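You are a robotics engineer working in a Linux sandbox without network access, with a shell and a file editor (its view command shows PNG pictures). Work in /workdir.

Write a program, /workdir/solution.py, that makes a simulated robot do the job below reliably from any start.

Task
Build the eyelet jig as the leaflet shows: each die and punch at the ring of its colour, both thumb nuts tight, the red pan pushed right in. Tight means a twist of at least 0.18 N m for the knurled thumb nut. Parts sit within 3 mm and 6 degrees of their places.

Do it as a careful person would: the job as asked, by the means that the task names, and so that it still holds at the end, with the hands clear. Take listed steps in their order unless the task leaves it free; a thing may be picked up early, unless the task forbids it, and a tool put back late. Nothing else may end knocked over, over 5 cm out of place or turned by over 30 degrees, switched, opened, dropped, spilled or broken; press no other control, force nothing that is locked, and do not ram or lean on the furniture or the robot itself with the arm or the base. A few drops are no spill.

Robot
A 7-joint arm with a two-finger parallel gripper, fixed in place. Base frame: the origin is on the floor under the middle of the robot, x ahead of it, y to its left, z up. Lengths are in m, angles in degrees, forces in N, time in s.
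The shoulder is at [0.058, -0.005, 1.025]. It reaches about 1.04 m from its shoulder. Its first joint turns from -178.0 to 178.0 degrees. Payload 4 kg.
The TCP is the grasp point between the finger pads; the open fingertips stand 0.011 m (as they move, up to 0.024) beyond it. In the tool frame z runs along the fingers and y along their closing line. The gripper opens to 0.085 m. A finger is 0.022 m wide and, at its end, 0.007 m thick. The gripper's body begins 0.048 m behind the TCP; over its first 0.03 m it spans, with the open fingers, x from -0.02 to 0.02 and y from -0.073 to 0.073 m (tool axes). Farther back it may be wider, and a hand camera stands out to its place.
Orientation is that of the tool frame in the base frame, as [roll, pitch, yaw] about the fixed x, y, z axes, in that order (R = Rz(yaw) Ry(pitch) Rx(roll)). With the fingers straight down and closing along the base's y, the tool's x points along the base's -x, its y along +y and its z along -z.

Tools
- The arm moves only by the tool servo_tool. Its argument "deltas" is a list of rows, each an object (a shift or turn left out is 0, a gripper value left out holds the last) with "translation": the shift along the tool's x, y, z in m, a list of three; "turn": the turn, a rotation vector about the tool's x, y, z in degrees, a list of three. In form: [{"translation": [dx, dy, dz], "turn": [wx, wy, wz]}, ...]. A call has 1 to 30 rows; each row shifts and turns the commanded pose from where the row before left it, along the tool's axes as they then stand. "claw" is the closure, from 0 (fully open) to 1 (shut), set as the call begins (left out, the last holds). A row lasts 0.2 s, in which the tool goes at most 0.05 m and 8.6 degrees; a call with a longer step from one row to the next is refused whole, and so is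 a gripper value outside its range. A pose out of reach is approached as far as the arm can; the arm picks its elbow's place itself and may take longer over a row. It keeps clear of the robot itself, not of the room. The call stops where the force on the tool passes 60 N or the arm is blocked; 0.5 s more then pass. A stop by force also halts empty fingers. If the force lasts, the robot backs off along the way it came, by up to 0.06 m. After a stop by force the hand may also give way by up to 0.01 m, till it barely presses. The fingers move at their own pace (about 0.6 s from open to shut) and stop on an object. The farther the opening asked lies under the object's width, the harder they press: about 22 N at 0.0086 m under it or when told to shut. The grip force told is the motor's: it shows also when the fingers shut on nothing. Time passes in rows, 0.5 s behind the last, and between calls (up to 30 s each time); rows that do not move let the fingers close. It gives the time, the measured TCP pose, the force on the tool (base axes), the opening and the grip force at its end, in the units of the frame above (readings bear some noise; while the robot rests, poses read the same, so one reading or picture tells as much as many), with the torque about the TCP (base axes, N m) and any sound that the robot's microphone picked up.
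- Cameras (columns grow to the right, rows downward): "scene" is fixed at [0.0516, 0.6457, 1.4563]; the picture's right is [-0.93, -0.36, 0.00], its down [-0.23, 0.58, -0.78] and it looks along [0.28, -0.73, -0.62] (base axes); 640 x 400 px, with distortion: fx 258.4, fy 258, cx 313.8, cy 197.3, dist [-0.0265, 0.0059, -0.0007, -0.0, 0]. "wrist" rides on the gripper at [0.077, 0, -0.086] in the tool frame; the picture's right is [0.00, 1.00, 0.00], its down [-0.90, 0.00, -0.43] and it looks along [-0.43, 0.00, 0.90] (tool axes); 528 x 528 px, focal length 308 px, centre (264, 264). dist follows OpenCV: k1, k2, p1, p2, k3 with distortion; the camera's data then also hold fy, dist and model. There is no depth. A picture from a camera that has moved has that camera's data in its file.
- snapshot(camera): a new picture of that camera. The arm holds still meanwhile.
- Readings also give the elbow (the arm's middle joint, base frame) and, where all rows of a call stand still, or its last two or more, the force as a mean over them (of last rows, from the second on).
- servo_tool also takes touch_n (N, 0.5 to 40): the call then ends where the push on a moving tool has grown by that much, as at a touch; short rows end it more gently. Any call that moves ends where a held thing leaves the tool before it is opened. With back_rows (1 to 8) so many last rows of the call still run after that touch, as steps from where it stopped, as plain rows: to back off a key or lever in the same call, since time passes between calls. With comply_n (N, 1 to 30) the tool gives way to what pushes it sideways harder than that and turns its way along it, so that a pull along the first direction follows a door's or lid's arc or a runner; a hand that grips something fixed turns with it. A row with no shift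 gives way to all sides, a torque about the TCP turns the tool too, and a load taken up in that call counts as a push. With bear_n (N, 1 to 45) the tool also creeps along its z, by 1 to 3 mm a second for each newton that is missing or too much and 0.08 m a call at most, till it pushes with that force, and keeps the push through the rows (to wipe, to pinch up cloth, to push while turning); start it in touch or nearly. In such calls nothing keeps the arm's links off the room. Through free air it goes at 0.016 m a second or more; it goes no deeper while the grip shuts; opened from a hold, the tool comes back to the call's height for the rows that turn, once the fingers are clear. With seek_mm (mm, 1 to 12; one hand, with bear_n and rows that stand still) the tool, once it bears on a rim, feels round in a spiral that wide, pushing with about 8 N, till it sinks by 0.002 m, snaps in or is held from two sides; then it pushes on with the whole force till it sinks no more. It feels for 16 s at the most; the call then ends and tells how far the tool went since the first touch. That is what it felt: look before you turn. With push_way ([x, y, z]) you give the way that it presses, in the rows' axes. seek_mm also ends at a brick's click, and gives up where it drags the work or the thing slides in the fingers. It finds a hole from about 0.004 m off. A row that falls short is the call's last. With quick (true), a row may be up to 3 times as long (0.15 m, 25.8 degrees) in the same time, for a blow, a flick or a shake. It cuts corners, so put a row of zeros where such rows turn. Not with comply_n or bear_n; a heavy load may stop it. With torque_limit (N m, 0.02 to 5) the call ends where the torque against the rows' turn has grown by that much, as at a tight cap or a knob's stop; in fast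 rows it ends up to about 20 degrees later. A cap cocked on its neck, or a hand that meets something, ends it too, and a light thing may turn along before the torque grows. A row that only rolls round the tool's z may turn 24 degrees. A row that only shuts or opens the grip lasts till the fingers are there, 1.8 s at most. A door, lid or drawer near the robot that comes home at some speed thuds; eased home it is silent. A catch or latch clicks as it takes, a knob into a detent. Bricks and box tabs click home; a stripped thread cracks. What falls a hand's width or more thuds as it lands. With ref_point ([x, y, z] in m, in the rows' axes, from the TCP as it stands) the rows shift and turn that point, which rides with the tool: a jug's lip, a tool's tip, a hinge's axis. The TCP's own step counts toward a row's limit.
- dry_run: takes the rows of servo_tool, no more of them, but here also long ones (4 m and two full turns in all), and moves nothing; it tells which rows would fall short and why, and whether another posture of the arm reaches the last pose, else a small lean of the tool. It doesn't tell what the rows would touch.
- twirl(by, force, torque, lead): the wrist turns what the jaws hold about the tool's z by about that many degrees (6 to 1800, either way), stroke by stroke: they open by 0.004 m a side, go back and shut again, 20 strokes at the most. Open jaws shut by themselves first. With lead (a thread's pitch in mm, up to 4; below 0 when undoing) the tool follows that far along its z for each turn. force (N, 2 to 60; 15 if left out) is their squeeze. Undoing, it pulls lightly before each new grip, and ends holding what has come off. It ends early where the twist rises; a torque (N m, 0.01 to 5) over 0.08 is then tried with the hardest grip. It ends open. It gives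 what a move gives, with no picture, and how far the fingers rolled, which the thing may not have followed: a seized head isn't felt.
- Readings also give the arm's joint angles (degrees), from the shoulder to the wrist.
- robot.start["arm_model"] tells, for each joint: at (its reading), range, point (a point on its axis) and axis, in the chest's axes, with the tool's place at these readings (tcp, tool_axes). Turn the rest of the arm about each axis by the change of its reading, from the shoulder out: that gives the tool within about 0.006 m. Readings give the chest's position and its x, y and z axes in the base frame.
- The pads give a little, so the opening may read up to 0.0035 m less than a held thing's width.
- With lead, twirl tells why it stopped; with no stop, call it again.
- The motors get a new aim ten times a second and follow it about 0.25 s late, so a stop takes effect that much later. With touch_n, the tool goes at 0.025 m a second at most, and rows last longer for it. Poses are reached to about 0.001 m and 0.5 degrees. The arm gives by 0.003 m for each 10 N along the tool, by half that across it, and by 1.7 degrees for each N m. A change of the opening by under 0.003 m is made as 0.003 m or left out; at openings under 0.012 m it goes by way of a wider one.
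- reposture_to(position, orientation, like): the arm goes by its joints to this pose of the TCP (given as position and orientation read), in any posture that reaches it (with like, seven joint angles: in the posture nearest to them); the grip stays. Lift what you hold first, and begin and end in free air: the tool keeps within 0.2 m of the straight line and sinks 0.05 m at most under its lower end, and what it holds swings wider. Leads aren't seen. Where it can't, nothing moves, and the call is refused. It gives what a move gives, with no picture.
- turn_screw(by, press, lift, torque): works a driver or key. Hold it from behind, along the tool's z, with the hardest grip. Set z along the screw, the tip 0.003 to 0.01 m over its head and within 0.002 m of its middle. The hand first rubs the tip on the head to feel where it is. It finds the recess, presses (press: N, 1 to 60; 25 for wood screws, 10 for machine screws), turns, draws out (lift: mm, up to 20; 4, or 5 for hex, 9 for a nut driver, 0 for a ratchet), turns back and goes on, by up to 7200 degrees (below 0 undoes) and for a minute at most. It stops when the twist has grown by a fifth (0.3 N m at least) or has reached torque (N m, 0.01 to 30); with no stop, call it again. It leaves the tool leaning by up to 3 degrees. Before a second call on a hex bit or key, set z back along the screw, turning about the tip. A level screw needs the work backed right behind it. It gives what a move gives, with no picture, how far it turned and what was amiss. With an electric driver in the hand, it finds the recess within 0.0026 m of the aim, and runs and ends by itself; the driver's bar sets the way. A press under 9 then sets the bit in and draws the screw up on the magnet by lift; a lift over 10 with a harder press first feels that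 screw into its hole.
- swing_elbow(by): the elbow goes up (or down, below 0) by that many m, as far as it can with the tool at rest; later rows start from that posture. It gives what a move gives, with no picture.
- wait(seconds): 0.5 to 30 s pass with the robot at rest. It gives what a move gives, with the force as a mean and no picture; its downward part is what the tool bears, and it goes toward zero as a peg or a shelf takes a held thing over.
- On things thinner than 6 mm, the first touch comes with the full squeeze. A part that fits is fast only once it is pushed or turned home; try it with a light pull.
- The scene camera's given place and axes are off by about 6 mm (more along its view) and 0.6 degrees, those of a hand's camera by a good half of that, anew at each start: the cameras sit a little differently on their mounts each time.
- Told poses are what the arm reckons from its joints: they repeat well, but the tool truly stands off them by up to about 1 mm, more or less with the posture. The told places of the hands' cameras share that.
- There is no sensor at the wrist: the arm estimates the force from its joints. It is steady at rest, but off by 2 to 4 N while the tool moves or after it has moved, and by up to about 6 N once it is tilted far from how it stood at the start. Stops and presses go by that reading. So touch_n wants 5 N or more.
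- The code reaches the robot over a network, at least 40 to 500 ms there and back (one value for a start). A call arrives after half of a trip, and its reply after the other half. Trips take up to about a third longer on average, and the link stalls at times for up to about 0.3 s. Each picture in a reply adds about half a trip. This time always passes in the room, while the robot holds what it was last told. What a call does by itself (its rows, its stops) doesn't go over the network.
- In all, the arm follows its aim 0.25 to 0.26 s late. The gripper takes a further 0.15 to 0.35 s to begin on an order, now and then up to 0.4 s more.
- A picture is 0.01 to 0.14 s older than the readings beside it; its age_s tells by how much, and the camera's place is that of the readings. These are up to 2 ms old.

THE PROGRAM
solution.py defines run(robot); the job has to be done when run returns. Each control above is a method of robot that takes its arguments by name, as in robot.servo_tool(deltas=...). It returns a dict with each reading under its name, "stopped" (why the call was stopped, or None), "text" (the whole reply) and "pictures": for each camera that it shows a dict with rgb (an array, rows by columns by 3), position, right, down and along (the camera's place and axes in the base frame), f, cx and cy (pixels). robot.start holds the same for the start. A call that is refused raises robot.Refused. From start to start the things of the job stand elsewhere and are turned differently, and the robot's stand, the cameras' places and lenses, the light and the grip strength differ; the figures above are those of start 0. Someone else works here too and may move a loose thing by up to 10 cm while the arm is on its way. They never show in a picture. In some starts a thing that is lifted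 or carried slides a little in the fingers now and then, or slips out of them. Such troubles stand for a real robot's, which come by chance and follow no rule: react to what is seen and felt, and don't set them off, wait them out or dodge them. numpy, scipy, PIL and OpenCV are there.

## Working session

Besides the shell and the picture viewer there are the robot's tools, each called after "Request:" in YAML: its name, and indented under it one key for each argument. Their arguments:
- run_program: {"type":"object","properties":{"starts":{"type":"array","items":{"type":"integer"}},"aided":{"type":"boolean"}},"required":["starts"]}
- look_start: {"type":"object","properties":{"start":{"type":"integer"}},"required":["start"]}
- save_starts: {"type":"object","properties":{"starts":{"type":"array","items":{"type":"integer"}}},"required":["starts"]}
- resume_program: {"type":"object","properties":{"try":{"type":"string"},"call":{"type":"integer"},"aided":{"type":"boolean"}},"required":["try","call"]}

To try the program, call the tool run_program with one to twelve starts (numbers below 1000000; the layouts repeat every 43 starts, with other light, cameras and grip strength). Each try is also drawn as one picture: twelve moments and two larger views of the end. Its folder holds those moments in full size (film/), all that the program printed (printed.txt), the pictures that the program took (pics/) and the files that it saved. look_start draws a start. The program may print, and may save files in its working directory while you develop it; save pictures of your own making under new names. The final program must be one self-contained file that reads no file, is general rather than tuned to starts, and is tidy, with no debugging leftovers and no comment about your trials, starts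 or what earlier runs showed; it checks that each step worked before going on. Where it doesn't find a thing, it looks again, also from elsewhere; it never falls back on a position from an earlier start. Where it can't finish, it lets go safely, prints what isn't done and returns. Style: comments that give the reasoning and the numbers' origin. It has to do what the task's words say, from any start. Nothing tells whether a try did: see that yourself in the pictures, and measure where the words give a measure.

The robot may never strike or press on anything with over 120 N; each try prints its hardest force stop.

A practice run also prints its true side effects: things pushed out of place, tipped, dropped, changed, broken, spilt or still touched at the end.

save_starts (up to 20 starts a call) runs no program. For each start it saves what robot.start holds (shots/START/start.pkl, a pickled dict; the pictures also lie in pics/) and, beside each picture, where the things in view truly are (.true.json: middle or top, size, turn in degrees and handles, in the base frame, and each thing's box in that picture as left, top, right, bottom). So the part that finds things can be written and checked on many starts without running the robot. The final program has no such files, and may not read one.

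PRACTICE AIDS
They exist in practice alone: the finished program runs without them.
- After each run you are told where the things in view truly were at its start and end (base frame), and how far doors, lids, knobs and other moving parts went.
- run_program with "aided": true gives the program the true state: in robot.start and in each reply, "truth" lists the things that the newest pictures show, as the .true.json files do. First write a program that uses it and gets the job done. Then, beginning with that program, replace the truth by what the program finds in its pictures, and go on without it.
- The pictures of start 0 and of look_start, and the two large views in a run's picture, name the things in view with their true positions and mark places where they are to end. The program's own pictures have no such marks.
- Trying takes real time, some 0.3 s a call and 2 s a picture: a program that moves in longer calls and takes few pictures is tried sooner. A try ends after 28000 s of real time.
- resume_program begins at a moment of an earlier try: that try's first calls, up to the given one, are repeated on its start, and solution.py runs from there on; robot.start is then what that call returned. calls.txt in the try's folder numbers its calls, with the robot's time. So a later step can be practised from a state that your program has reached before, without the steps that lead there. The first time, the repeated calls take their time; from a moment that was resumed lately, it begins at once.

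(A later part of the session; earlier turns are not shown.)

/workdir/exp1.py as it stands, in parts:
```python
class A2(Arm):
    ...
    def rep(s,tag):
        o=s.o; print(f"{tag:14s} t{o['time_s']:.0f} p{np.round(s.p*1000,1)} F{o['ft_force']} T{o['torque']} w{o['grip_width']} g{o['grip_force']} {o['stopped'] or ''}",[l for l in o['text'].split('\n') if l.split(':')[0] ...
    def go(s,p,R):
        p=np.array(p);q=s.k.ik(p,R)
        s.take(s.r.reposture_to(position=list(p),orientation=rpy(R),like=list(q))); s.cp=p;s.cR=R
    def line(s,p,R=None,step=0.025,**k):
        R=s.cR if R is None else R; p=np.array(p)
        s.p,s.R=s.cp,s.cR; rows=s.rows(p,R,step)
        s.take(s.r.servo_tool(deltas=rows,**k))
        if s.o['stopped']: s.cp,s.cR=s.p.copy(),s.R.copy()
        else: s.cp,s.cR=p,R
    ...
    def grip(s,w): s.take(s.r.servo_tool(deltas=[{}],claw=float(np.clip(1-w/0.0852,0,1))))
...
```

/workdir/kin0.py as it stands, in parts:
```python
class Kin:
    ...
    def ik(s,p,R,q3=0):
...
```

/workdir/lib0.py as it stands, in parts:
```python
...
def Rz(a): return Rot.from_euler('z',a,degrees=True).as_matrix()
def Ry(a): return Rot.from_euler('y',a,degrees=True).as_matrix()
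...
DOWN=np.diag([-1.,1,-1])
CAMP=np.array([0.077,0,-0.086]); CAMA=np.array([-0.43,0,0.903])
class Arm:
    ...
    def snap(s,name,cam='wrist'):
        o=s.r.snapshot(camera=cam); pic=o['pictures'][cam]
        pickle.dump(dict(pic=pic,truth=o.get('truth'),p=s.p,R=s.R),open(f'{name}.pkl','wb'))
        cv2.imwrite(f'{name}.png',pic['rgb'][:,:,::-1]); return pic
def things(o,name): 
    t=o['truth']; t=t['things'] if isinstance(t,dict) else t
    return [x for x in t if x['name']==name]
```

View /workdir/pics/m.png

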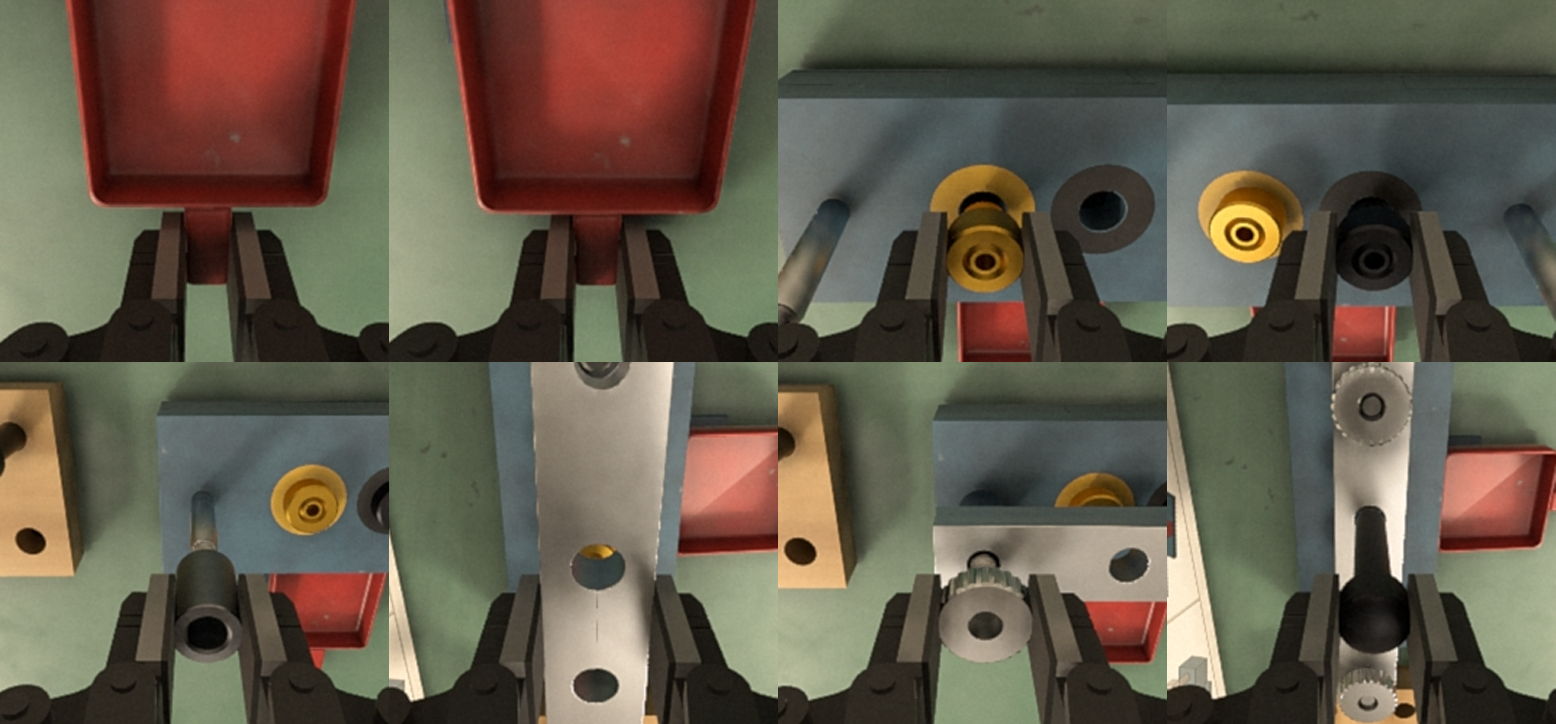

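```bash
cd /workdir
cat lib0.py kin0.py exp1.py > solution.py; cat >> solution.py <<'E'
def run(robot):
    a=A2(robot); T=robot.start
    g=lambda n,i=0:np.array(things(T,n)[i]['centre'])
    bx,by=0.5725,0.2
    a.line([*a.p[:2],1.0])
    i=0
    for z in (0.89,0.98):
        for yaw in (60,135,225,300):
            R=Rz(yaw)@DOWN; a.go(np.array([bx,by,z])+R[:,0]*(-0.05 if z<0.9 else -0.02),R); a.snap(f'C{i}'); i+=1
    a.grip(0); a.go([bx+0.022,by,0.86],Rz(180)@DOWN); a.line([bx+0.022,by,0.81]); a.line([bx+0.022,by,0.79],touch_n=6,step=0.002); a.rep('touch'); a.line([bx+0.022,by,0.95]); a.grip(0.085)
    def side(t,yaw,name,tilt=42,dist=0.17):
        R=Rz(yaw)@Ry(-tilt)@DOWN
        d=R@np.array([-0.3,0,0.954]); c=np.array(t)-d*dist; p=c-R@CAMP
        q=a.k.ik(p,R)
        if q is None or (q<a.k.range[:,0]).any() or (q>a.k.range[:,1]).any(): print('no',name,q); return
        a.go([*p[:2],0.97],R); a.line(p); a.snap(name); a.rep(name); a.line([*p[:2],0.97])
    side(g('knurled thumb nut',1),20,'nut',dist=0.2)
    side(g('brass die'),20,'die',dist=0.19)
    side([0.6,0.4,0.77],10,'punch',dist=0.24)
    side([0.54,0.2,0.76],-25,'slot',dist=0.24)
    side([0.42,0.29,0.75],80,'pan',dist=0.2)
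    for n,p in (('tpan',g('slug pan')),('tbridge',g('guide bridge')),('tblock',[0.572,0.375,0]),('tnut',g('knurled thumb nut',1)),('tsp',g('spacer tube',0)),('tdie',g('brass die'))):
        for yaw in (90,270):
            R=Rz(yaw)@DOWN; a.go(np.array([p[0],p[1],0.87])+R[:,0]*-0.03,R); a.snap(f'{n}{yaw}')
E
```

```text
(no output)
```

Request:
run_program:
  starts: [1]
  aided: true

```text
start 1: the program ran to its end; ended at 210 s after 63 calls; force stops 0; side effects: none; picture: runs/009_start1/film.png
truly, at the start (base frame, m): eyelet jig base middle [0.56, 0.2, 0.787], turned -90.0 degrees; slug pan middle [0.442, 0.29, 0.747], turned -92.0 degrees; brass die middle [0.472, 0.368, 0.75], turned 153.0 degrees; brass punch middle [0.641, 0.399, 0.773], turned 116.0 degrees; black die middle [0.548, 0.451, 0.75], turned -109.0 degrees; black punch middle [0.598, 0.35, 0.778], turned -90.0 degrees; guide bridge middle [0.55, -0.051, 0.748], turned 179.0 degrees; spacer tube middle [0.481, 0.197, 0.755], turned -123.0 degrees; spacer tube middle [0.428, 0.168, 0.755], turned 93.0 degrees; knurled thumb nut middle [0.609, 0.036, 0.747], turned 28.0 degrees; knurled thumb nut middle [0.538, 0.031, 0.747], turned 108.0 degrees; tension disc middle [0.553, -0.13, 0.761], turned 90.0 degrees; tension disc middle [0.501, -0.13, 0.761], turned 90.0 degrees; tension disc middle [0.605, -0.13, 0.761], turned 90.0 degrees; tension disc middle [0.449, -0.13, 0.761], turned 90.0 degrees; tension disc middle [0.553, -0.18, 0.758], turned 90.0 degrees
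truly, at the end (base frame, m): eyelet jig base middle [0.56, 0.2, 0.787], turned -90.0 degrees; slug pan middle [0.442, 0.29, 0.747], turned -92.0 degrees; brass die middle [0.472, 0.368, 0.75], turned 153.0 degrees; brass punch middle [0.641, 0.399, 0.773], turned 116.0 degrees; black die middle [0.548, 0.451, 0.75], turned -109.0 degrees; black punch middle [0.598, 0.35, 0.778], turned -90.0 degrees; guide bridge middle [0.55, -0.051, 0.748], turned 179.0 degrees; spacer tube middle [0.481, 0.197, 0.755], turned -123.0 degrees; spacer tube middle [0.428, 0.168, 0.755], turned 93.0 degrees; knurled thumb nut middle [0.609, 0.036, 0.747], turned 28.0 degrees; knurled thumb nut middle [0.538, 0.031, 0.747], turned 108.0 degrees; punch block middle [0.572, 0.375, 0.752], turned -90.0 degrees; small pocket template middle [0.507, 0.58, 0.752], turned -165.0 degrees; large pocket template middle [0.427, 0.58, 0.752], turned 10.0 degrees; cuff template middle [0.587, 0.58, 0.752], turned -82.0 degrees; red collar template middle [0.346, 0.579, 0.752], turned -65.0 degrees
touch          t60 p[594.5 199.7 800.7] F[-1.6, 0.5, 1.4] T[-0.12, -0.17, 0.12] w0.0 g17.5 stopped in row 8: the force on the tool changed by as much as was asked; the commanded pose now lies on the row's line, as far along as the tool got ["stopped in row 8: the force on the tool changed by as much as was asked; the commanded pose now lies on the row's line, as far along as the tool got"]
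no nut [ -14.76954295   32.34103771    0.          145.5401087  -143.84374729
   40.27317014   -1.86853178]
die            t70 p[425.8 352.3 834.4] F[-1.0, 1.8, -0.2] T[0.01, 0.06, -0.32] w0.0852 g0.0  []
punch          t76 p[509.3 383.7 879.3] F[1.6, 1.3, 1.4] T[-0.03, 0.4, -0.06] w0.0852 g0.1  []
slot           t81 p[456.6 238.3 869.9] F[1.3, 0.7, 1.3] T[-0.04, 0.35, -0.04] w0.0852 g0.1  []
pan            t91 p[409.9 233.2 839.1] F[-1.0, 3.0, -0.5] T[-0.12, -0.02, 0.06] w0.0852 g0.0  []
```

```bash
cd /workdir/runs/009_start1; python3 - <<'E'
import cv2,numpy as np,pickle
def crop(f,X,h=45,out=390):
    p=pickle.load(open(f,'rb'))['pic']; d=np.array(X)-p['position']; z=d@p['along']
    u=p['cx']+p['f']*(d@p['right'])/z; v=p['cy']+p['f']*(d@p['down'])/z
    s=out/(2*h); M=np.array([[-s,0,out/2+u*s],[0,-s,out/2+v*s]])
    im=cv2.warpAffine(p['rgb'][:,:,::-1],M,(out,out),flags=cv2.INTER_CUBIC)
    return (255*(im/255.)**0.75).astype('u1')
ims=[crop('die.pkl',[.472,.368,.75],35),crop('punch.pkl',[.641,.399,.773],50),crop('slot.pkl',[.572,.134,.81],55),crop('slot.pkl',[.535,.2,.752],60),
crop('pan.pkl',[.43,.29,.748],85),crop('../005_start1/F0.pkl',[.536,.033,.747],28),crop('tnut90.pkl',[.538,.031,.747],30),crop('tpan90.pkl',[.442,.29,.748],90)]
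cv2.imwrite('/workdir/pics/m.png',np.vstack([np.hstack(ims[:4]),np.hstack(ims[4:])]))
E
```

```text
(no output)
```

View /workdir/pics/m.png

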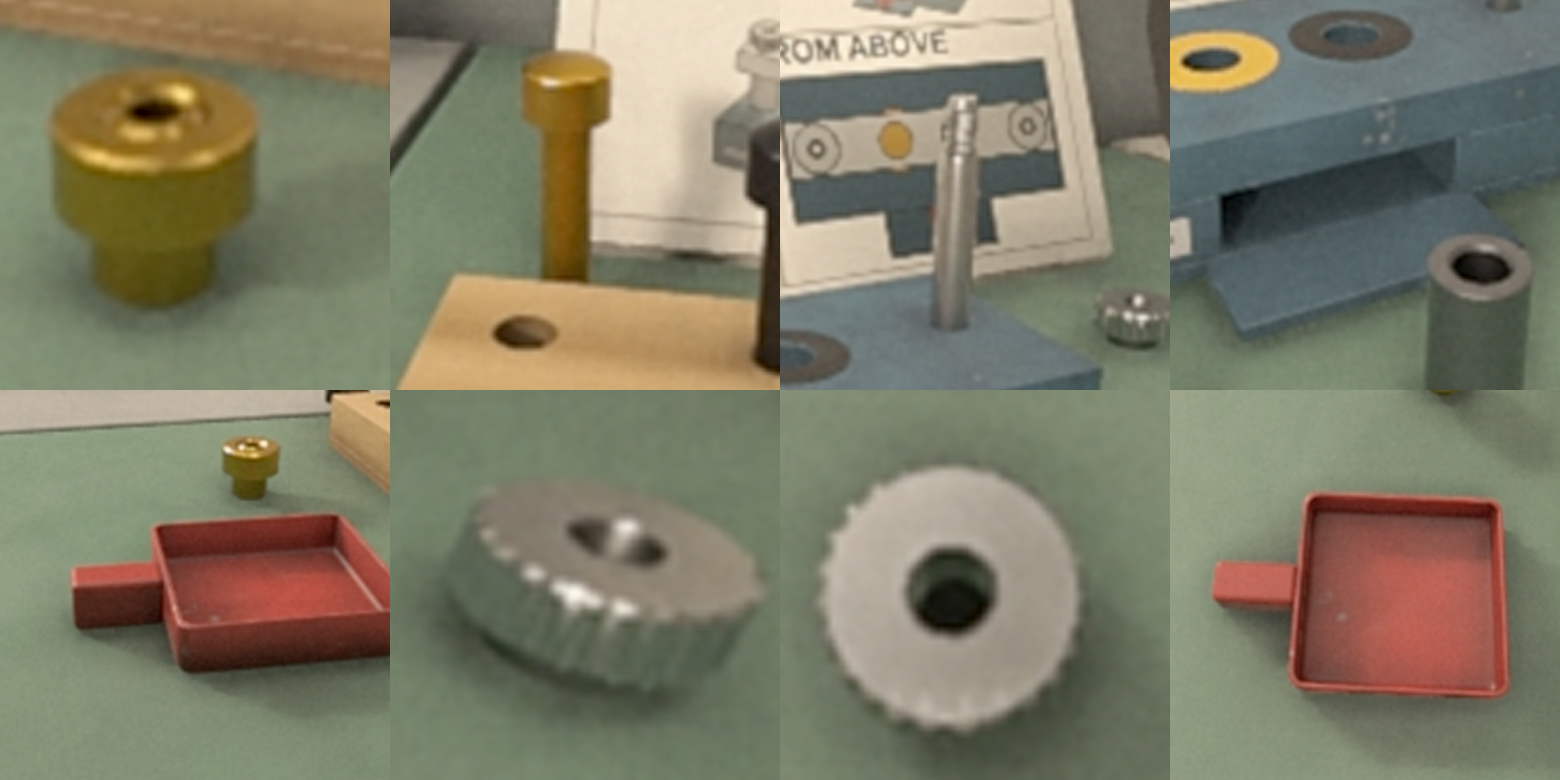

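```bash
mkdir -p /workdir/src; cd /workdir; cat > src/a_base.py <<'E'
import math

import cv2
import numpy as np
from scipy import ndimage
from scipy.spatial.transform import Rotation

MM = 0.001
UP = np.array([0.0, 0.0, 1.0])


# ---------------------------------------------------------------------------
# Geometry
# ---------------------------------------------------------------------------

def rot(axis, degrees):
    """Rotation matrix about axis 0, 1 or 2."""
    c, s = math.cos(math.radians(degrees)), math.sin(math.radians(degrees))
    i, j = (axis + 1) % 3, (axis + 2) % 3
    m = np.eye(3)
    m[i, i], m[i, j], m[j, i], m[j, j] = c, -s, s, c
    return m


def turned(vector):
    """Rotation matrix of a rotation vector in radians."""
    return cv2.Rodrigues(np.array(vector, float))[0]


def turn_of(matrix):
    return Rotation.from_matrix(matrix).as_rotvec()


def wrap(degrees):
    return (degrees + 180.0) % 360.0 - 180.0


def bearing(vector):
    return math.degrees(math.atan2(vector[1], vector[0]))


def level(degrees):
    """The level unit vector of a bearing."""
    return rot(2, degrees)[:, 0]


def norm(vector):
    return float(np.linalg.norm(vector))


def tool_frame(heading, tilt=0.0):
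    """Fingers down with the camera toward `heading`; a positive tilt raises the camera."""
    return rot(2, heading) @ rot(1, -tilt) @ np.diag([1.0, -1.0, -1.0])


def lattice(*axes):
    """All combinations of the values given for each axis, one to a row."""
    return np.stack(np.meshgrid(*axes, indexing="ij"), -1).reshape(-1, len(axes)).astype(float)


def spread(reach, step):
    count = int(round(reach / step))
    return np.arange(-count, count + 1) * step


class Shape:
    """A rigid body made of upright cylinders and boxes, with the edges that a camera sees.

    Sizes are given in mm. A cylinder is (x, y, radius, z0, z1), a box (x0, x1, y0, y1, z0, z1),
    a ring (x, y, radius, z) and a line its two ends.
    """

    def __init__(self, cylinders=(), boxes=(), rings=(), lines=(), step=2.0):
        self.cylinders = np.array(cylinders, float).reshape(-1, 5) * MM
        self.boxes = np.array(boxes, float).reshape(-1, 3, 2) * MM
        self.step = step * MM
        points, tangents = [np.zeros((0, 3))], [np.zeros((0, 3))]
        for x, y, radius, z in rings:
            a = np.linspace(0, 2 * np.pi, max(16, int(2 * np.pi * radius / step)), endpoint=False)
            points.append(np.c_[x + radius * np.cos(a), y + radius * np.sin(a), 0 * a + z] * MM)
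            tangents.append(np.c_[-np.sin(a), np.cos(a), 0 * a])
        for ends in lines:
            a, b = np.array(ends, float) * MM
            count = max(2, int(norm(b - a) / self.step))
            points.append(a + np.outer((np.arange(count) + 0.5) / count, b - a))
            tangents.append(np.tile((b - a) / norm(b - a), (count, 1)))
        self.points, self.tangents = np.vstack(points), np.vstack(tangents)
        self.skin = self._skin()
        low, high = self.skin.min(0), self.skin.max(0)
        self.middle, self.radius = (low + high) / 2, norm(high - low) / 2

    def _skin(self):
        """Points on the surface, close enough together to stand for the body in a clash test."""
        points = []
        a = np.linspace(0, 2 * np.pi, 12, endpoint=False)
        for x, y, radius, z0, z1 in self.cylinders:
            for z in np.linspace(z0, z1, 2 + int((z1 - z0) / max(radius, 8 * MM))):
                points.append(np.c_[x + radius * np.cos(a), y + radius * np.sin(a), 0 * a + z])
        for box in self.boxes:
            grid = lattice(*[np.linspace(lo, hi, 2 + int((hi - lo) / (9 * MM))) for lo, hi in box])
            points.append(grid[(np.isclose(grid, box[:, 0]) | np.isclose(grid, box[:, 1])).any(1)])
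        return np.vstack(points)

    def edges(self, eye):
        """Edge points and their directions, with the cylinders' outlines as seen from `eye`."""
        points, tangents = [self.points], [self.tangents]
        for x, y, radius, z0, z1 in self.cylinders:
            away = math.hypot(eye[0] - x, eye[1] - y)
            if away > 3 * radius:
                count = max(2, int((z1 - z0) / self.step))
                z = z0 + (z1 - z0) * (np.arange(count) + 0.5) / count
                for side in (-1, 1):
                    a = math.atan2(eye[1] - y, eye[0] - x) + side * math.acos(radius / away)
                    points.append(np.c_[0 * z + x + radius * math.cos(a),
                                        0 * z + y + radius * math.sin(a), z])
                    tangents.append(np.tile(UP, (count, 1)))
        return np.vstack(points), np.vstack(tangents)

    def hides(self, points, eye, grow):
        """Which sight lines from the points to the eye pass through the body, grown by `grow`."""
        ray = eye - points
        ray[np.abs(ray) < 1e-9] = 1e-9
        hidden = np.zeros(len(points), bool)
        for box in self.boxes:
            a, b = (box[:, 0] - grow - points) / ray, (box[:, 1] + grow - points) / ray
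            hidden |= np.maximum(np.minimum(a, b).max(1), 0) < np.maximum(a, b).min(1)
        square = (ray[:, :2] ** 2).sum(1)
        for x, y, radius, z0, z1 in self.cylinders:
            off = points[:, :2] - (x, y)
            nearest = -(off * ray[:, :2]).sum(1) / square
            half = nearest ** 2 - ((off ** 2).sum(1) - (radius + grow) ** 2) / square
            half = np.sqrt(np.maximum(half, 0))
            a, b = (z0 - grow - points[:, 2]) / ray[:, 2], (z1 + grow - points[:, 2]) / ray[:, 2]
            enter = np.maximum(np.maximum(np.minimum(a, b), nearest - half), 0)
            hidden |= enter < np.minimum(np.maximum(a, b), nearest + half)
        return hidden

    def distance(self, points):
        """Distance of each point from the body; below zero inside it."""
        best = np.full(len(points), np.inf)
        for box in self.boxes:
            out = np.maximum(box[:, 0] - points, points - box[:, 1])
            outside = np.sqrt((np.maximum(out, 0) ** 2).sum(1))
            best = np.minimum(best, outside + np.minimum(out.max(1), 0))
        for x, y, radius, z0, z1 in self.cylinders:
            side = np.hypot(points[:, 0] - x, points[:, 1] - y) - radius
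            end = np.maximum(z0 - points[:, 2], points[:, 2] - z1)
            outside = np.hypot(np.maximum(side, 0), np.maximum(end, 0))
            best = np.minimum(best, outside + np.minimum(np.maximum(side, end), 0))
        return best


def box_lines(x0, x1, y0, y1, z0, z1, trim=1.5):
    """The twelve edges of a box, short of its corners by `trim`."""
    lines = [((x0 + trim, y, z), (x1 - trim, y, z)) for y in (y0, y1) for z in (z0, z1)]
    lines += [((x, y0 + trim, z), (x, y1 - trim, z)) for x in (x0, x1) for z in (z0, z1)]
    if z1 - z0 > 4 * trim:
        lines += [((x, y, z0 + trim), (x, y, z1 - trim)) for x in (x0, x1) for y in (y0, y1)]
    return lines


def lathed(sections, rings=()):
    """A round part from its (radius, z0, z1) sections and further (radius, z) rings."""
    rims = [(radius, z) for radius, z0, z1 in sections for z in (z0, z1)]
    return Shape(cylinders=[(0, 0, *section) for section in sections],
                 rings=[(0, 0, *ring) for ring in rims + list(rings)], step=1.5)


class Thing:
    """A shape at a pose. Its origin is the middle of its foot when it stands upright."""

    def __init__(self, kind, p, R=None, colour=None):
        self.kind, self.colour = kind, colour
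        self.shape = SHAPES[kind]
        self.p, self.R = np.array(p, float), np.eye(3) if R is None else R

    def __str__(self):
        return f"{self.colour} {self.kind}" if self.kind in ("die", "punch") else self.kind

    def at(self, p, R=None):
        return Thing(self.kind, p, self.R if R is None else R, self.colour)

    def world(self, points):
        return np.asarray(points) @ self.R.T + self.p

    def local(self, points):
        return (np.asarray(points) - self.p) @ self.R

    @property
    def middle(self):
        return self.world(self.shape.middle)

    @property
    def skin(self):
        return self.world(self.shape.skin)

    @property
    def yaw(self):
        return bearing(self.R[:, 0])

    @property
    def tilt(self):
        return math.degrees(math.acos(np.clip(self.R[2, 2], -1, 1)))
E
cat > src/b_kit.py <<'E'


# ---------------------------------------------------------------------------
# The kit. All sizes (mm) are measured on the parts.
# ---------------------------------------------------------------------------

# The base's x runs along its studs, from the brass ring to the black one; the pan's slot opens
# toward -y, behind an apron that is level with the slot's floor.
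BASE_TOP, STUD_TOP, STUD_X, RING_X, SLOT_FACE, APRON_TOP = 36, 94, 66, 19, -37.5, 4
BASE_BODY = (-85, 85, -37.5, 37.5, 0, BASE_TOP)
APRON = (-34, 34, -62.5, -37.5, 0, APRON_TOP)
# The pan's origin is under the middle of its tray, its handle points toward -y.
TRAY = (-29, 29, -31, 31, 0, 15)
HANDLE = (-6, 6, -56, -31, 0, 15)
BRIDGE = (-82, 82, -14, 14, 0, 16)
BLOCK = (-44, 44, -46, 46, 0, 24)

SHAPES = {
    "base": Shape(
        cylinders=[(x, 0, *section) for x in (-STUD_X, STUD_X)
                   for section in ((4.8, BASE_TOP, 80), (3.3, 80, STUD_TOP))],
        boxes=[BASE_BODY, APRON],
        rings=[(x, 0, radius, BASE_TOP) for x in (-RING_X, RING_X) for radius in (16.5, 7.3)],
        lines=box_lines(*BASE_BODY) + box_lines(*APRON), step=3.0),
    "pan": Shape(
        boxes=[(-29, 29, -31, 31, 0, 2), (-29, -27, -31, 31, 0, 15), (27, 29, -31, 31, 0, 15),
               (-29, 29, -31, -29, 0, 15), (-29, 29, 29, 31, 0, 15), HANDLE],
        lines=box_lines(*TRAY, trim=4) + box_lines(*HANDLE)),
    "bridge": Shape(
        boxes=[BRIDGE], lines=box_lines(*BRIDGE), step=3.0,
        rings=[(side * x, 0, radius, 16) for side in (-1, 1)
               for x, radius in ((STUD_X, 5.3), (RING_X, 6.0))]),
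    "block": Shape(boxes=[BLOCK], lines=box_lines(*BLOCK), step=3.0),
    "die": lathed([(6.7, 0, 11), (11, 11, 21)]),
    "punch": lathed([(5.5, 0, 52), (10, 52, 64)]),
    "spacer": lathed([(9.2, 0, 30)], rings=[(5.5, 0), (5.5, 30)]),
    "nut": lathed([(9, 0, 4), (12.7, 4, 14)], rings=[(4.2, 0), (4.2, 14)]),
}

# The hand, in the tool frame. The pads end 24 mm beyond the TCP when shut and swing back on
# 57 mm links to 11 mm when open (the robot's data); the rest is measured from the side.
PAD_HALF = 11 * MM
OPEN = 0.085


def fingertip(width):
    swing = max(width / 2 - 0.0063, 0.0)
    return 0.024 - 0.057 + math.sqrt(0.057 ** 2 - swing ** 2)


def finger_boxes(width):
    """Boxes (mm) round the fingers and their links at an opening."""
    inner, tip = width / 2 / MM, fingertip(width) / MM
    steps = [(11, 7.5, tip - 9, tip), (11, 13.5, tip - 28, tip - 9), (15, 17, tip - 42, tip - 28),
             (19, 31, tip - 56, tip - 42)]
    boxes = [(-x, x, *sorted((side * inner, side * (inner + thick))), z0, z1)
             for x, thick, z0, z1 in steps for side in (-1, 1)]
    span = min(75, inner + 48)
    boxes += [(-19, 19, *sorted((side * inner, side * span)), -48, tip - 56) for side in (-1, 1)]
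    return boxes + [(-20, 20, -75, 75, -95, -48)]


def hand_shape(width):
    """The whole hand up to the wrist joint, with the camera and the fittings beside it."""
    fittings = [(62, 102, -18, 18, -125, -76), (35, 88, -46, 46, -178, -132),
                (-57, -35, -20, 20, -137, -83)]
    return Shape(boxes=finger_boxes(width) + fittings, cylinders=[(0, 0, 47, -340, -90)])
E
cat > src/c_view.py <<'E'


# ---------------------------------------------------------------------------
# Pictures, and fitting shapes to their edges
# ---------------------------------------------------------------------------

def sample(image, pixels):
    """Bilinear look-up at an (n, m, 2) array of pixels."""
    return cv2.remap(image, pixels.astype(np.float32), None, cv2.INTER_LINEAR,
                     borderMode=cv2.BORDER_CONSTANT)


class View:
    """A wrist picture. `mount` is the camera's error on its bracket, shared by all views:
    a shift (m) and a turn (rad) in the camera's own axes."""

    def __init__(self, picture, tool_p, tool_R, width, mount):
        self.rgb = picture["rgb"]
        self.told_eye = np.array(picture["position"], float)
        self.told_axes = np.array([picture["right"], picture["down"], picture["along"]], float).T
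        self.focal = np.array([picture["f"], picture.get("fy", picture["f"])])
        self.centre = np.array([picture["cx"], picture["cy"]]) - 0.5
        self.radial = picture.get("dist", (0.0, 0.0))[:2]
        self.tool_p, self.tool_R, self.mount = tool_p, tool_R, mount
        # The logarithm makes an edge as strong in shadow as in light; the offset tames grain.
        self.log = cv2.GaussianBlur(np.log(self.rgb.astype(np.float32) + 25), (0, 0), 0.8)
        self.clear = self._clear_of_fingers(width)
        self._grain = None

    @property
    def eye(self):
        return self.told_eye + self.told_axes @ self.mount[:3]

    @property
    def axes(self):
        return self.told_axes @ turned(self.mount[3:])

    def project(self, points):
        seen = (points - self.eye) @ self.axes
        flat = seen[..., :2] / np.maximum(seen[..., 2:], 0.01)
        if any(self.radial):
            r2 = np.minimum((flat ** 2).sum(-1, keepdims=True), 2.0)
            flat = flat * (1 + self.radial[0] * r2 + self.radial[1] * r2 ** 2)
        return flat * self.focal + self.centre

    def _clear_of_fingers(self, width):
        clear = np.zeros(self.rgb.shape[:2], np.float32)
        clear[4:-4, 4:-4] = 1
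        # Until the mount is known, the fingers may stand some millimetres off in the picture.
        margin = np.array([-1.0, 1.0]) * (1.0 if self.mount.any() else 5.0)
        for box in np.reshape(finger_boxes(width), (-1, 3, 2)):
            corners = lattice(*(box + margin)) * MM @ self.tool_R.T + self.tool_p
            cv2.fillConvexPoly(clear, cv2.convexHull(self.project(corners).astype(np.int32)), 0)
        return clear

    @property
    def grain(self):
        """Edge direction at each pixel as (cos 2a, sin 2a) of its normal; zero where flat."""
        if self._grain is None:
            dx = cv2.Sobel(self.log, -1, 1, 0, scale=0.125)
            dy = cv2.Sobel(self.log, -1, 0, 1, scale=0.125)
            xx, yy, xy = (dx * dx).sum(2), (dy * dy).sum(2), (dx * dy).sum(2)
            self._grain = np.dstack([xx - yy, 2 * xy]) / (xx + yy + EDGE ** 2)[..., None]
        return self._grain

    def outline(self, thing, others=()):
        """The thing's edge points in sight (its own frame) and their normals in the picture."""
        eye = self.eye
        points, tangents = thing.shape.edges(thing.local(eye))
        shown = ~thing.shape.hides(points, thing.local(eye), -0.25 * MM)
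        points, tangents = points[shown], tangents[shown]
        placed = thing.world(points)
        pixels = self.project(placed)
        along = self.project(thing.world(points + tangents * MM)) - pixels
        length = np.linalg.norm(along, axis=1)
        shown = (sample(self.clear, pixels[None])[0] > 0.99) & (length > 0.3 * length.max())
        ray = thing.middle - eye
        for other in others:
            aside = norm(np.cross(other.middle - eye, ray)) / norm(ray)
            if other is not thing and aside < other.shape.radius + thing.shape.radius:
                shown &= ~other.shape.hides(other.local(placed), other.local(eye), -0.25 * MM)
        normals = along[shown, ::-1] * (1, -1) / length[shown, None]
        return points[shown], normals

    def find_edges(self, pixels, normals, reach):
        """The strongest edge within `reach` pixels along each normal: its offset and weight."""
        steps = spread(reach + 1, 0.5)
        profile = sample(self.log, pixels[:, None] + normals[:, None] * steps[:, None])
        slope = np.linalg.norm(profile[:, 2:] - profile[:, :-2], axis=2)
        inner, steps = slope[:, 1:-1], steps[2:-2]
        peaks = (inner >= slope[:, :-2]) & (inner >= slope[:, 2:])
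        best = (peaks * inner * np.exp(-0.7 * (steps / reach) ** 2)).argmax(1)
        rows = np.arange(len(best))
        left, top, right = slope[rows, best], slope[rows, best + 1], slope[rows, best + 2]
        offset = steps[best] + 0.25 * (right - left) / np.maximum(2 * top - left - right, 1e-6)
        weight = peaks[rows, best] * top ** 2 / (top ** 2 + (2 * EDGE) ** 2)
        return np.clip(offset, -reach - 1, reach + 1), weight


EDGE = 0.035  # slope of log brightness per pixel that counts as half an edge; grain is a third


def agreement(thing, views, others=(), shifts=np.zeros((1, 3))):
    """How well the thing's edges lie on edges of the pictures (0 to 1), for each shift."""
    total, count = np.zeros(len(shifts)), 0
    for view in views:
        points, normals = view.outline(thing, others)
        if len(points) > 5:
            grain = sample(view.grain, view.project(thing.world(points) + shifts[:, None]))
            total += grain[..., 0] @ (normals[:, 0] ** 2 - normals[:, 1] ** 2)
            total += grain[..., 1] @ (2 * normals[:, 0] * normals[:, 1])
            count += len(points)
    return total / (count + 10)


def matches(thing, views, others, reach):
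    """For each view: edge points of the thing, the pixels where they show, normals, weights."""
    found = []
    for view in views:
        points, normals = view.outline(thing, others)
        if len(points) > 5:
            pixels = view.project(thing.world(points))
            offset, weight = view.find_edges(pixels, normals, reach)
            found.append((view, points, pixels + normals * offset[:, None], normals, weight))
    return found


def moved(thing, change):
    """The thing shifted by change[:3] and turned about its middle by change[3:]."""
    R = turned(change[3:6]) @ thing.R
    return thing.at(thing.middle + change[:3] - R @ thing.shape.middle, R)


def settle_on(thing, found, freedom, scale, mount_freedom=None):
    """Least squares of the matched edges. The columns of `freedom` are the ways in which the
    pose may change, each as long as that change is likely to be; so for the camera's mount."""
    mount = found[0][0].mount
    start, count = mount.copy(), freedom.shape[1]
    weight = np.concatenate([match[4] for match in found])

    def misses(x):
        if mount_freedom is not None:
            mount[:] = start + mount_freedom @ x[count:]
        trial = moved(thing, freedom @ x[:count])
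        return np.concatenate([((view.project(trial.world(points)) - pixels) * normals).sum(1)
                               for view, points, pixels, normals, _ in found])

    x = np.zeros(count + (0 if mount_freedom is None else mount_freedom.shape[1]))
    miss = misses(x)
    slope = np.array([(misses(x + 0.01 * unit) - miss) / 0.01 for unit in np.eye(len(x))]).T
    for width in (3 * scale, 2 * scale, scale, scale):
        # Cauchy weights drop edges that belong to something else.
        w = weight / (1 + (miss / width) ** 2)
        x -= np.linalg.solve(slope.T @ (slope * w[:, None]) + np.eye(len(x)),
                             slope.T @ (w * miss) + x)
        miss = misses(x)
    return moved(thing, freedom @ x[:count])


def freedom_of(x=5.0, y=5.0, z=0.0, tip=0.0, yaw=5.0):
    """Likely errors of a pose, in mm and degrees, as the columns that settle_on takes."""
    sizes = np.r_[np.array([x, y, z]) * MM, np.radians([tip, tip, yaw])]
    return np.diag(sizes)[:, sizes > 0]


def refine(thing, views, others=(), freedom=freedom_of(), reaches=(3.0, 2.0, 1.5)):
    """The pose near the given one at which the thing's edges fit the pictures best."""
    others = [other for other in others if other is not thing]
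    for reach in reaches:
        found = matches(thing, views, others, reach)
        if found:
            thing = settle_on(thing, found, freedom, reach / 3)
    return thing
E
cat > build.sh <<'E'
#!/bin/bash
cd /workdir; cat src/[a-z]_*.py > sol.py; cp sol.py solution.py
if [ -n "$1" ]; then cat "$1" >> solution.py; fi
E
chmod +x build.sh; ./build.sh
cat > dev.py <<'E'
import pickle,numpy as np,cv2,glob,json,os
import sol as S
from sol import *
np.set_printoptions(precision=2,suppress=True,linewidth=170)
def load(f,mount,width=0.085):
    d=pickle.load(open(f,'rb')); v=View(d['pic'],d['p'],d['R'],d.get('width',width),mount); v.truth=d.get('truth'); v.name=f; return v
def overlay(v,things,X=None,half=60,out=390,others=()):
    if X is None: c=v.centre; half=264
    else: c=v.project(np.array(X))
    s=out/(2*half); M=np.array([[s,0,out/2-c[0]*s],[0,s,out/2-c[1]*s]])
    im=cv2.warpAffine((v.rgb*(0.6+0.4*v.clear[...,None])).astype('u1')[:,:,::-1],M,(out,out),flags=cv2.INTER_CUBIC)
    im=(255*(im/255.)**0.75).astype('u1')
    for t in things:
        p,n=v.outline(t,list(things)+list(others))
        if len(p):
            for u in v.project(t.world(p))@M[:,:2].T+M[:,2]: cv2.circle(im,tuple(np.round(u*16).astype(int)),14 if s>1.5 else 8,(255,0,255),-1,cv2.LINE_AA,4)
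    return im
def show(ims,cols=4,f='pics/m.png'):
    ims=list(ims)
    while len(ims)%cols: ims.append(ims[0]*0)
    cv2.imwrite(f,np.vstack([np.hstack(ims[i:i+cols]) for i in range(0,len(ims),cols)]))
E
cat > t1.py <<'E'
from dev import *
mount=np.zeros(6); D='runs/009_start1/'
V=[load(D+f'C{i}.pkl',mount) for i in range(8)]
b=Thing('base',[.5725,.2,.7407],rot(2,-90))
found=[]
for v in V:
    sh=lattice(spread(.008,.001),spread(.008,.001),[0]); a=agreement(b,[v],shifts=sh)
    t=refine(b.at(b.p+sh[a.argmax()]),[v]); print((t.p-b.p)*1000,round(t.yaw,2),a.max().round(2),agreement(t,[v]))
    found+=matches(t,[v],[],1.5)
MF=np.diag([.004]*3+[.006]*3)
b=settle_on(b,found,freedom_of(),1.0,MF); print(b.p*1000,b.yaw,mount[:3]*1000,np.degrees(mount[3:]))
for r in (2,1.5):
    b=settle_on(b,matches(b,V,[],r),freedom_of(),r/3,MF); print(b.p*1000,b.yaw,mount[:3]*1000,np.degrees(mount[3:]))
for v in V:
    t=refine(b,[v],freedom=freedom_of(z=3)); print((t.p-b.p)*1000,round(t.yaw,2),agreement(t,[v]))
np.save('mount1.npy',mount)
V=[load(D+f'C{i}.pkl',mount) for i in range(4)]
show([overlay(v,[b],b.middle,170,520) for v in V[:2]]+[overlay(V[2],[b],out=520)],3)
E
python3 t1.py
```

```text
[-3.27  0.37  0.  ] -89.95 0.71 [0.75]
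[-0.28 -3.55  0.  ] -89.95 0.67 [0.71]
[ 4.92 -1.06  0.  ] -90.08 0.7 [0.7]
[2.8  3.54 0.  ] -90.0 0.72 [0.74]
[-3.11  0.26  0.  ] -89.99 0.78 [0.79]
[-0.3  -3.67  0.  ] -90.09 0.79 [0.81]
[ 5.08 -1.41  0.  ] -90.01 0.77 [0.77]
[3.22 3.54 0.  ] -89.99 0.76 [0.76]
[573.36 200.32 740.7 ] -89.98794754228634 [-3.23  1.2   2.53] [ 0.01 -0.08 -0.05]
[573.36 200.3  740.7 ] -89.86663008335493 [-3.12  1.16  2.67] [ 0.01 -0.07 -0.17]
[573.36 200.3  740.7 ] -89.77642718899051 [-3.07  1.16  2.68] [ 0.   -0.05 -0.26]
[-0.07  0.15 -0.17] -89.79 [0.78]
[-0.08  0.19 -0.03] -89.74 [0.74]
[ 0.05 -0.02  0.12] -89.77 [0.74]
[-0.2  -0.13 -0.12] -89.7 [0.76]
[ 0.16 -0.05 -0.18] -89.8 [0.79]
[ 0.06  0.15 -0.22] -89.83 [0.81]
[ 0.24 -0.24  0.7 ] -89.76 [0.79]
[ 0.05 -0.19 -0.1 ] -89.7 [0.77]
```

View /workdir/pics/m.png

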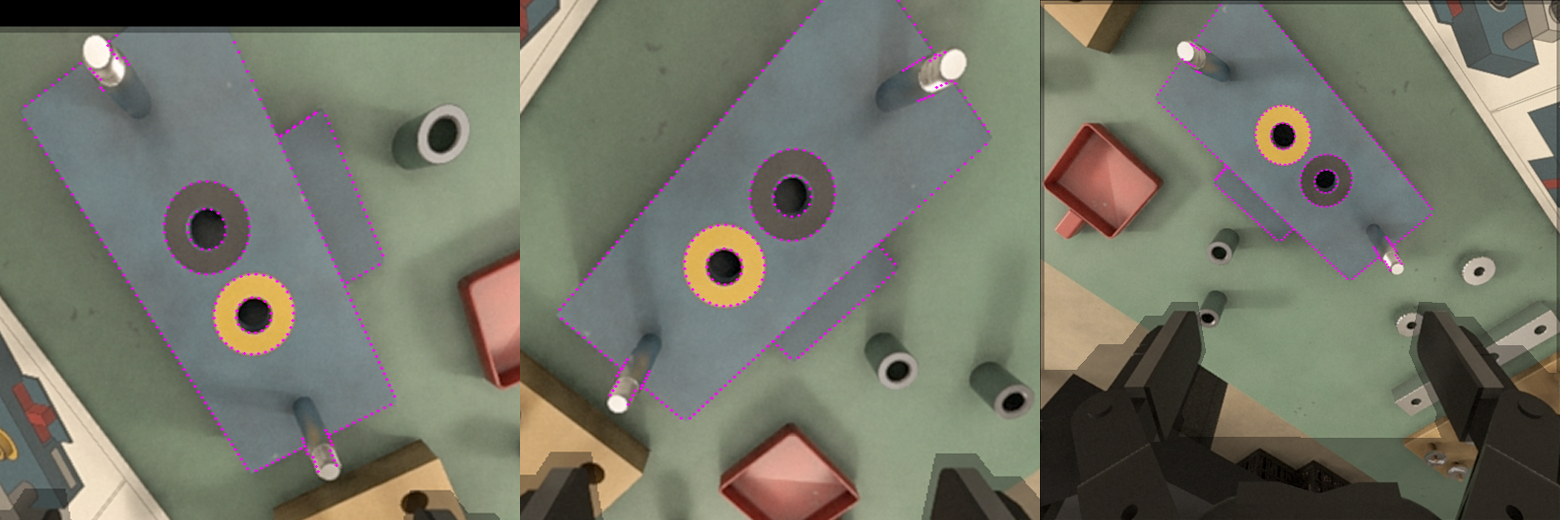

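```bash
cd /workdir; cat > t2.py <<'E'
from dev import *
mount=np.load('mount1.npy'); D='runs/009_start1/'
files=[D+f'C{i}.pkl' for i in range(8)]+glob.glob(D+'t*.pkl')+[D+n+'.pkl' for n in('die','punch','slot','pan')]+[f'runs/005_start1/{n}.pkl' for n in('T0','T1','T2','F0','L4','L5','L6')]
V=[load(f,mount) for f in files]
Z=.7407
def mk_base(d):
    B=(-d['hx'],d['hx'],-d['hy'],d['hy'],0,36); A=(-d['ax'],d['ax'],-d['ay'],-d['hy'],0,d['az'])
    sl=[((-d['sx']+2,-d['hy'],d['sz']),(d['sx']-2,-d['hy'],d['sz']))]+[((s*d['sx'],-d['hy'],6),(s*d['sx'],-d['hy'],17)) for s in(-1,1)]
    return Shape(cylinders=[(x,0,*s) for x in(-d['X'],d['X']) for s in((d['r1'],36,d['z1']),(d['r2'],d['z1'],d['z2']))],boxes=[B,A],
      rings=[(x,0,r,36) for x in(-d['RX'],d['RX']) for r in(d['R1'],d['R2'])]+[(x,0,r,z) for x in(-d['X'],d['X']) for r,z in((d['r2'],d['z2']),(d['r1'],d['z1']))],lines=box_lines(*B)+box_lines(*A)+sl,step=3)
def mk_pan(d):
    x,y,h=d['hx'],d['hy'],d['h']; H=(-d['w'],d['w'],-d['L'],-y,d['z0'],d['z1'])
    return Shape(boxes=[(-x,x,-y,y,0,2),(-x,2-x,-y,y,0,h),(x-2,x,-y,y,0,h),(-x,x,-y,2-y,0,h),(-x,x,y-2,y,0,h),H],lines=box_lines(-x,x,-y,y,0,h,trim=4)+box_lines(*H))
def mk_bridge(d):
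    B=(-d['hx'],d['hx'],-d['hy'],d['hy'],0,16)
    return Shape(boxes=[B],lines=box_lines(*B),step=3,rings=[(s*x,0,r,16) for s in(-1,1) for x,r in((d['X'],d['r1']),(d['RX'],d['r2']))])
def mk_block(d):
    B=(-d['hx'],d['hx'],-d['hy'],d['hy'],0,24)
    return Shape(boxes=[B],lines=box_lines(*B),step=3,rings=[(s*d['X'],y,r,24) for s in(-1,1) for y,r in((d['y1'],d['r1']),(d['y2'],d['r2']))])
J=[('base',[.5734,.2003],-90,mk_base,dict(hx=85,hy=37.5,ax=34,ay=62.5,az=4,X=66,r1=4.8,z1=80,r2=3.3,z2=94,RX=19,R1=16.5,R2=7.3,sx=30,sz=20)),
('pan',[.4555,.29],-92,mk_pan,dict(hx=29,hy=31,h=15,w=6,L=56,z0=1,z1=14)),
('bridge',[.551,-.051],179,mk_bridge,dict(hx=82,hy=14,X=66,RX=19,r1=5.3,r2=6)),
('block',[.573,.375],-90,mk_block,dict(hx=44,hy=46,X=25,y1=26,y2=-26,r1=6,r2=7)),
('die',[.4725,.368],0,lambda d:lathed([(d['r1'],0,d['z1']),(d['r2'],d['z1'],d['z2'])],rings=[(d['g'],d['z2'])]),dict(r1=6.7,z1=11,r2=11,z2=21,g=3)),
('punch',[.642,.399],0,lambda d:lathed([(d['r1'],0,d['z1']),(d['r2'],d['z1'],d['z2'])]),dict(r1=5.5,z1=52,r2=10,z2=64)),
('spacer',[.4815,.197],0,lambda d:lathed([(d['r'],0,d['h'])],rings=[(d['g'],d['h'])]),dict(r=9.2,h=30,g=5.5)),
('nut',[.539,.031],0,lambda d:lathed([(d['r1'],0,d['z1']),(d['r2'],d['z1'],d['z2'])],rings=[(d['g'],d['z2'])]),dict(r1=9,z1=4,r2=12.7,z2=14,g=4.2))]
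ims=[]
for kind,xy,yaw,mk,d in J:
    S.SHAPES[kind]=mk(d); t=Thing(kind,[*xy,Z],rot(2,yaw))
    W=sorted([v for v in V if len(v.outline(t)[0])>10],key=lambda v:norm(v.eye-t.middle))
    W=[v for v in W if norm(v.eye-t.middle)<0.33]
    sh=lattice(spread(.003,.001),spread(.003,.001),[0]); t=refine(t.at(t.p+sh[agreement(t,W,shifts=sh).argmax()]),W)
    T=[refine(t,[v],freedom=freedom_of(.3,.3,yaw=.1)) for v in W]
    def cost(d):
        S.SHAPES[kind]=mk(d); c=n=0
        for tt,v in zip(T,W):
            u=tt.at(tt.p); p,nn=v.outline(u)
            if len(p)<2: continue
            o,w=v.find_edges(v.project(u.world(p)),nn,2.0); c+=(w*np.exp(-o**2/.8)).sum(); n+=len(p)
        return c/n
    for step in (.6,.3,.15):
        for k in d:
            vals=d[k]+np.arange(-3,4)*step; d[k]=round(float(vals[np.argmax([cost({**d,k:x}) for x in vals])]),2)
        S.SHAPES[kind]=mk(d); t=refine(t.at(t.p),W); T=[refine(t,[v],freedom=freedom_of(.3,.3,yaw=.1)) for v in W]
    print(kind,len(W),t.p*1000,round(t.yaw,1),d,agreement(t,W))
    lo=min(W,key=lambda v:(v.eye-t.middle)[2]/norm(v.eye-t.middle)+norm(v.eye-t.middle))
    ims.append(overlay(lo,[t],t.middle,t.shape.radius*308/norm(lo.eye-t.middle)*1.15))
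show(ims)
E
python3 t2.py
```

```text
base 24 [573.36 200.41 740.7 ] -89.9 {'hx': 85.0, 'hy': 37.5, 'ax': 33.85, 'ay': 61.9, 'az': 5.35, 'X': 66.15, 'r1': 4.8, 'z1': 82.7, 'r2': 3.15, 'z2': 94.6, 'RX': 19.15, 'R1': 16.65, 'R2': 7.0, 'sx': 29.7, 'sz': 21.95} [0.68]
pan 17 [455.06 289.92 740.7 ] -92.0 {'hx': 29.0, 'hy': 31.0, 'h': 14.4, 'w': 5.4, 'L': 55.55, 'z0': 0.25, 'z1': 13.85} [0.84]
bridge 5 [551.28 -51.24 740.7 ] 178.7 {'hx': 82.3, 'hy': 14.15, 'X': 66.15, 'RX': 19.0, 'r1': 5.15, 'r2': 6.0} [0.83]
block 19 [573.22 375.98 740.7 ] -89.9 {'hx': 44.3, 'hy': 46.3, 'X': 25.15, 'y1': 26.15, 'y2': -26.15, 'r1': 6.3, 'r2': 7.3} [0.76]
die 14 [472.78 368.55 740.7 ] 2.2 {'r1': 6.25, 'z1': 10.85, 'r2': 10.7, 'z2': 20.55, 'g': 2.55} [0.79]
punch 10 [641.88 400.01 740.7 ] 0.7 {'r1': 5.35, 'z1': 52.75, 'r2': 9.7, 'z2': 63.4} [0.68]
spacer 19 [481.9  197.38 740.7 ] 0.8 {'r': 9.2, 'h': 29.55, 'g': 5.35} [0.76]
nut 10 [538.58  30.77 740.7 ] 0.4 {'r1': 5.85, 'z1': 5.35, 'r2': 12.7, 'z2': 14.0, 'g': 4.35} [0.69]
```

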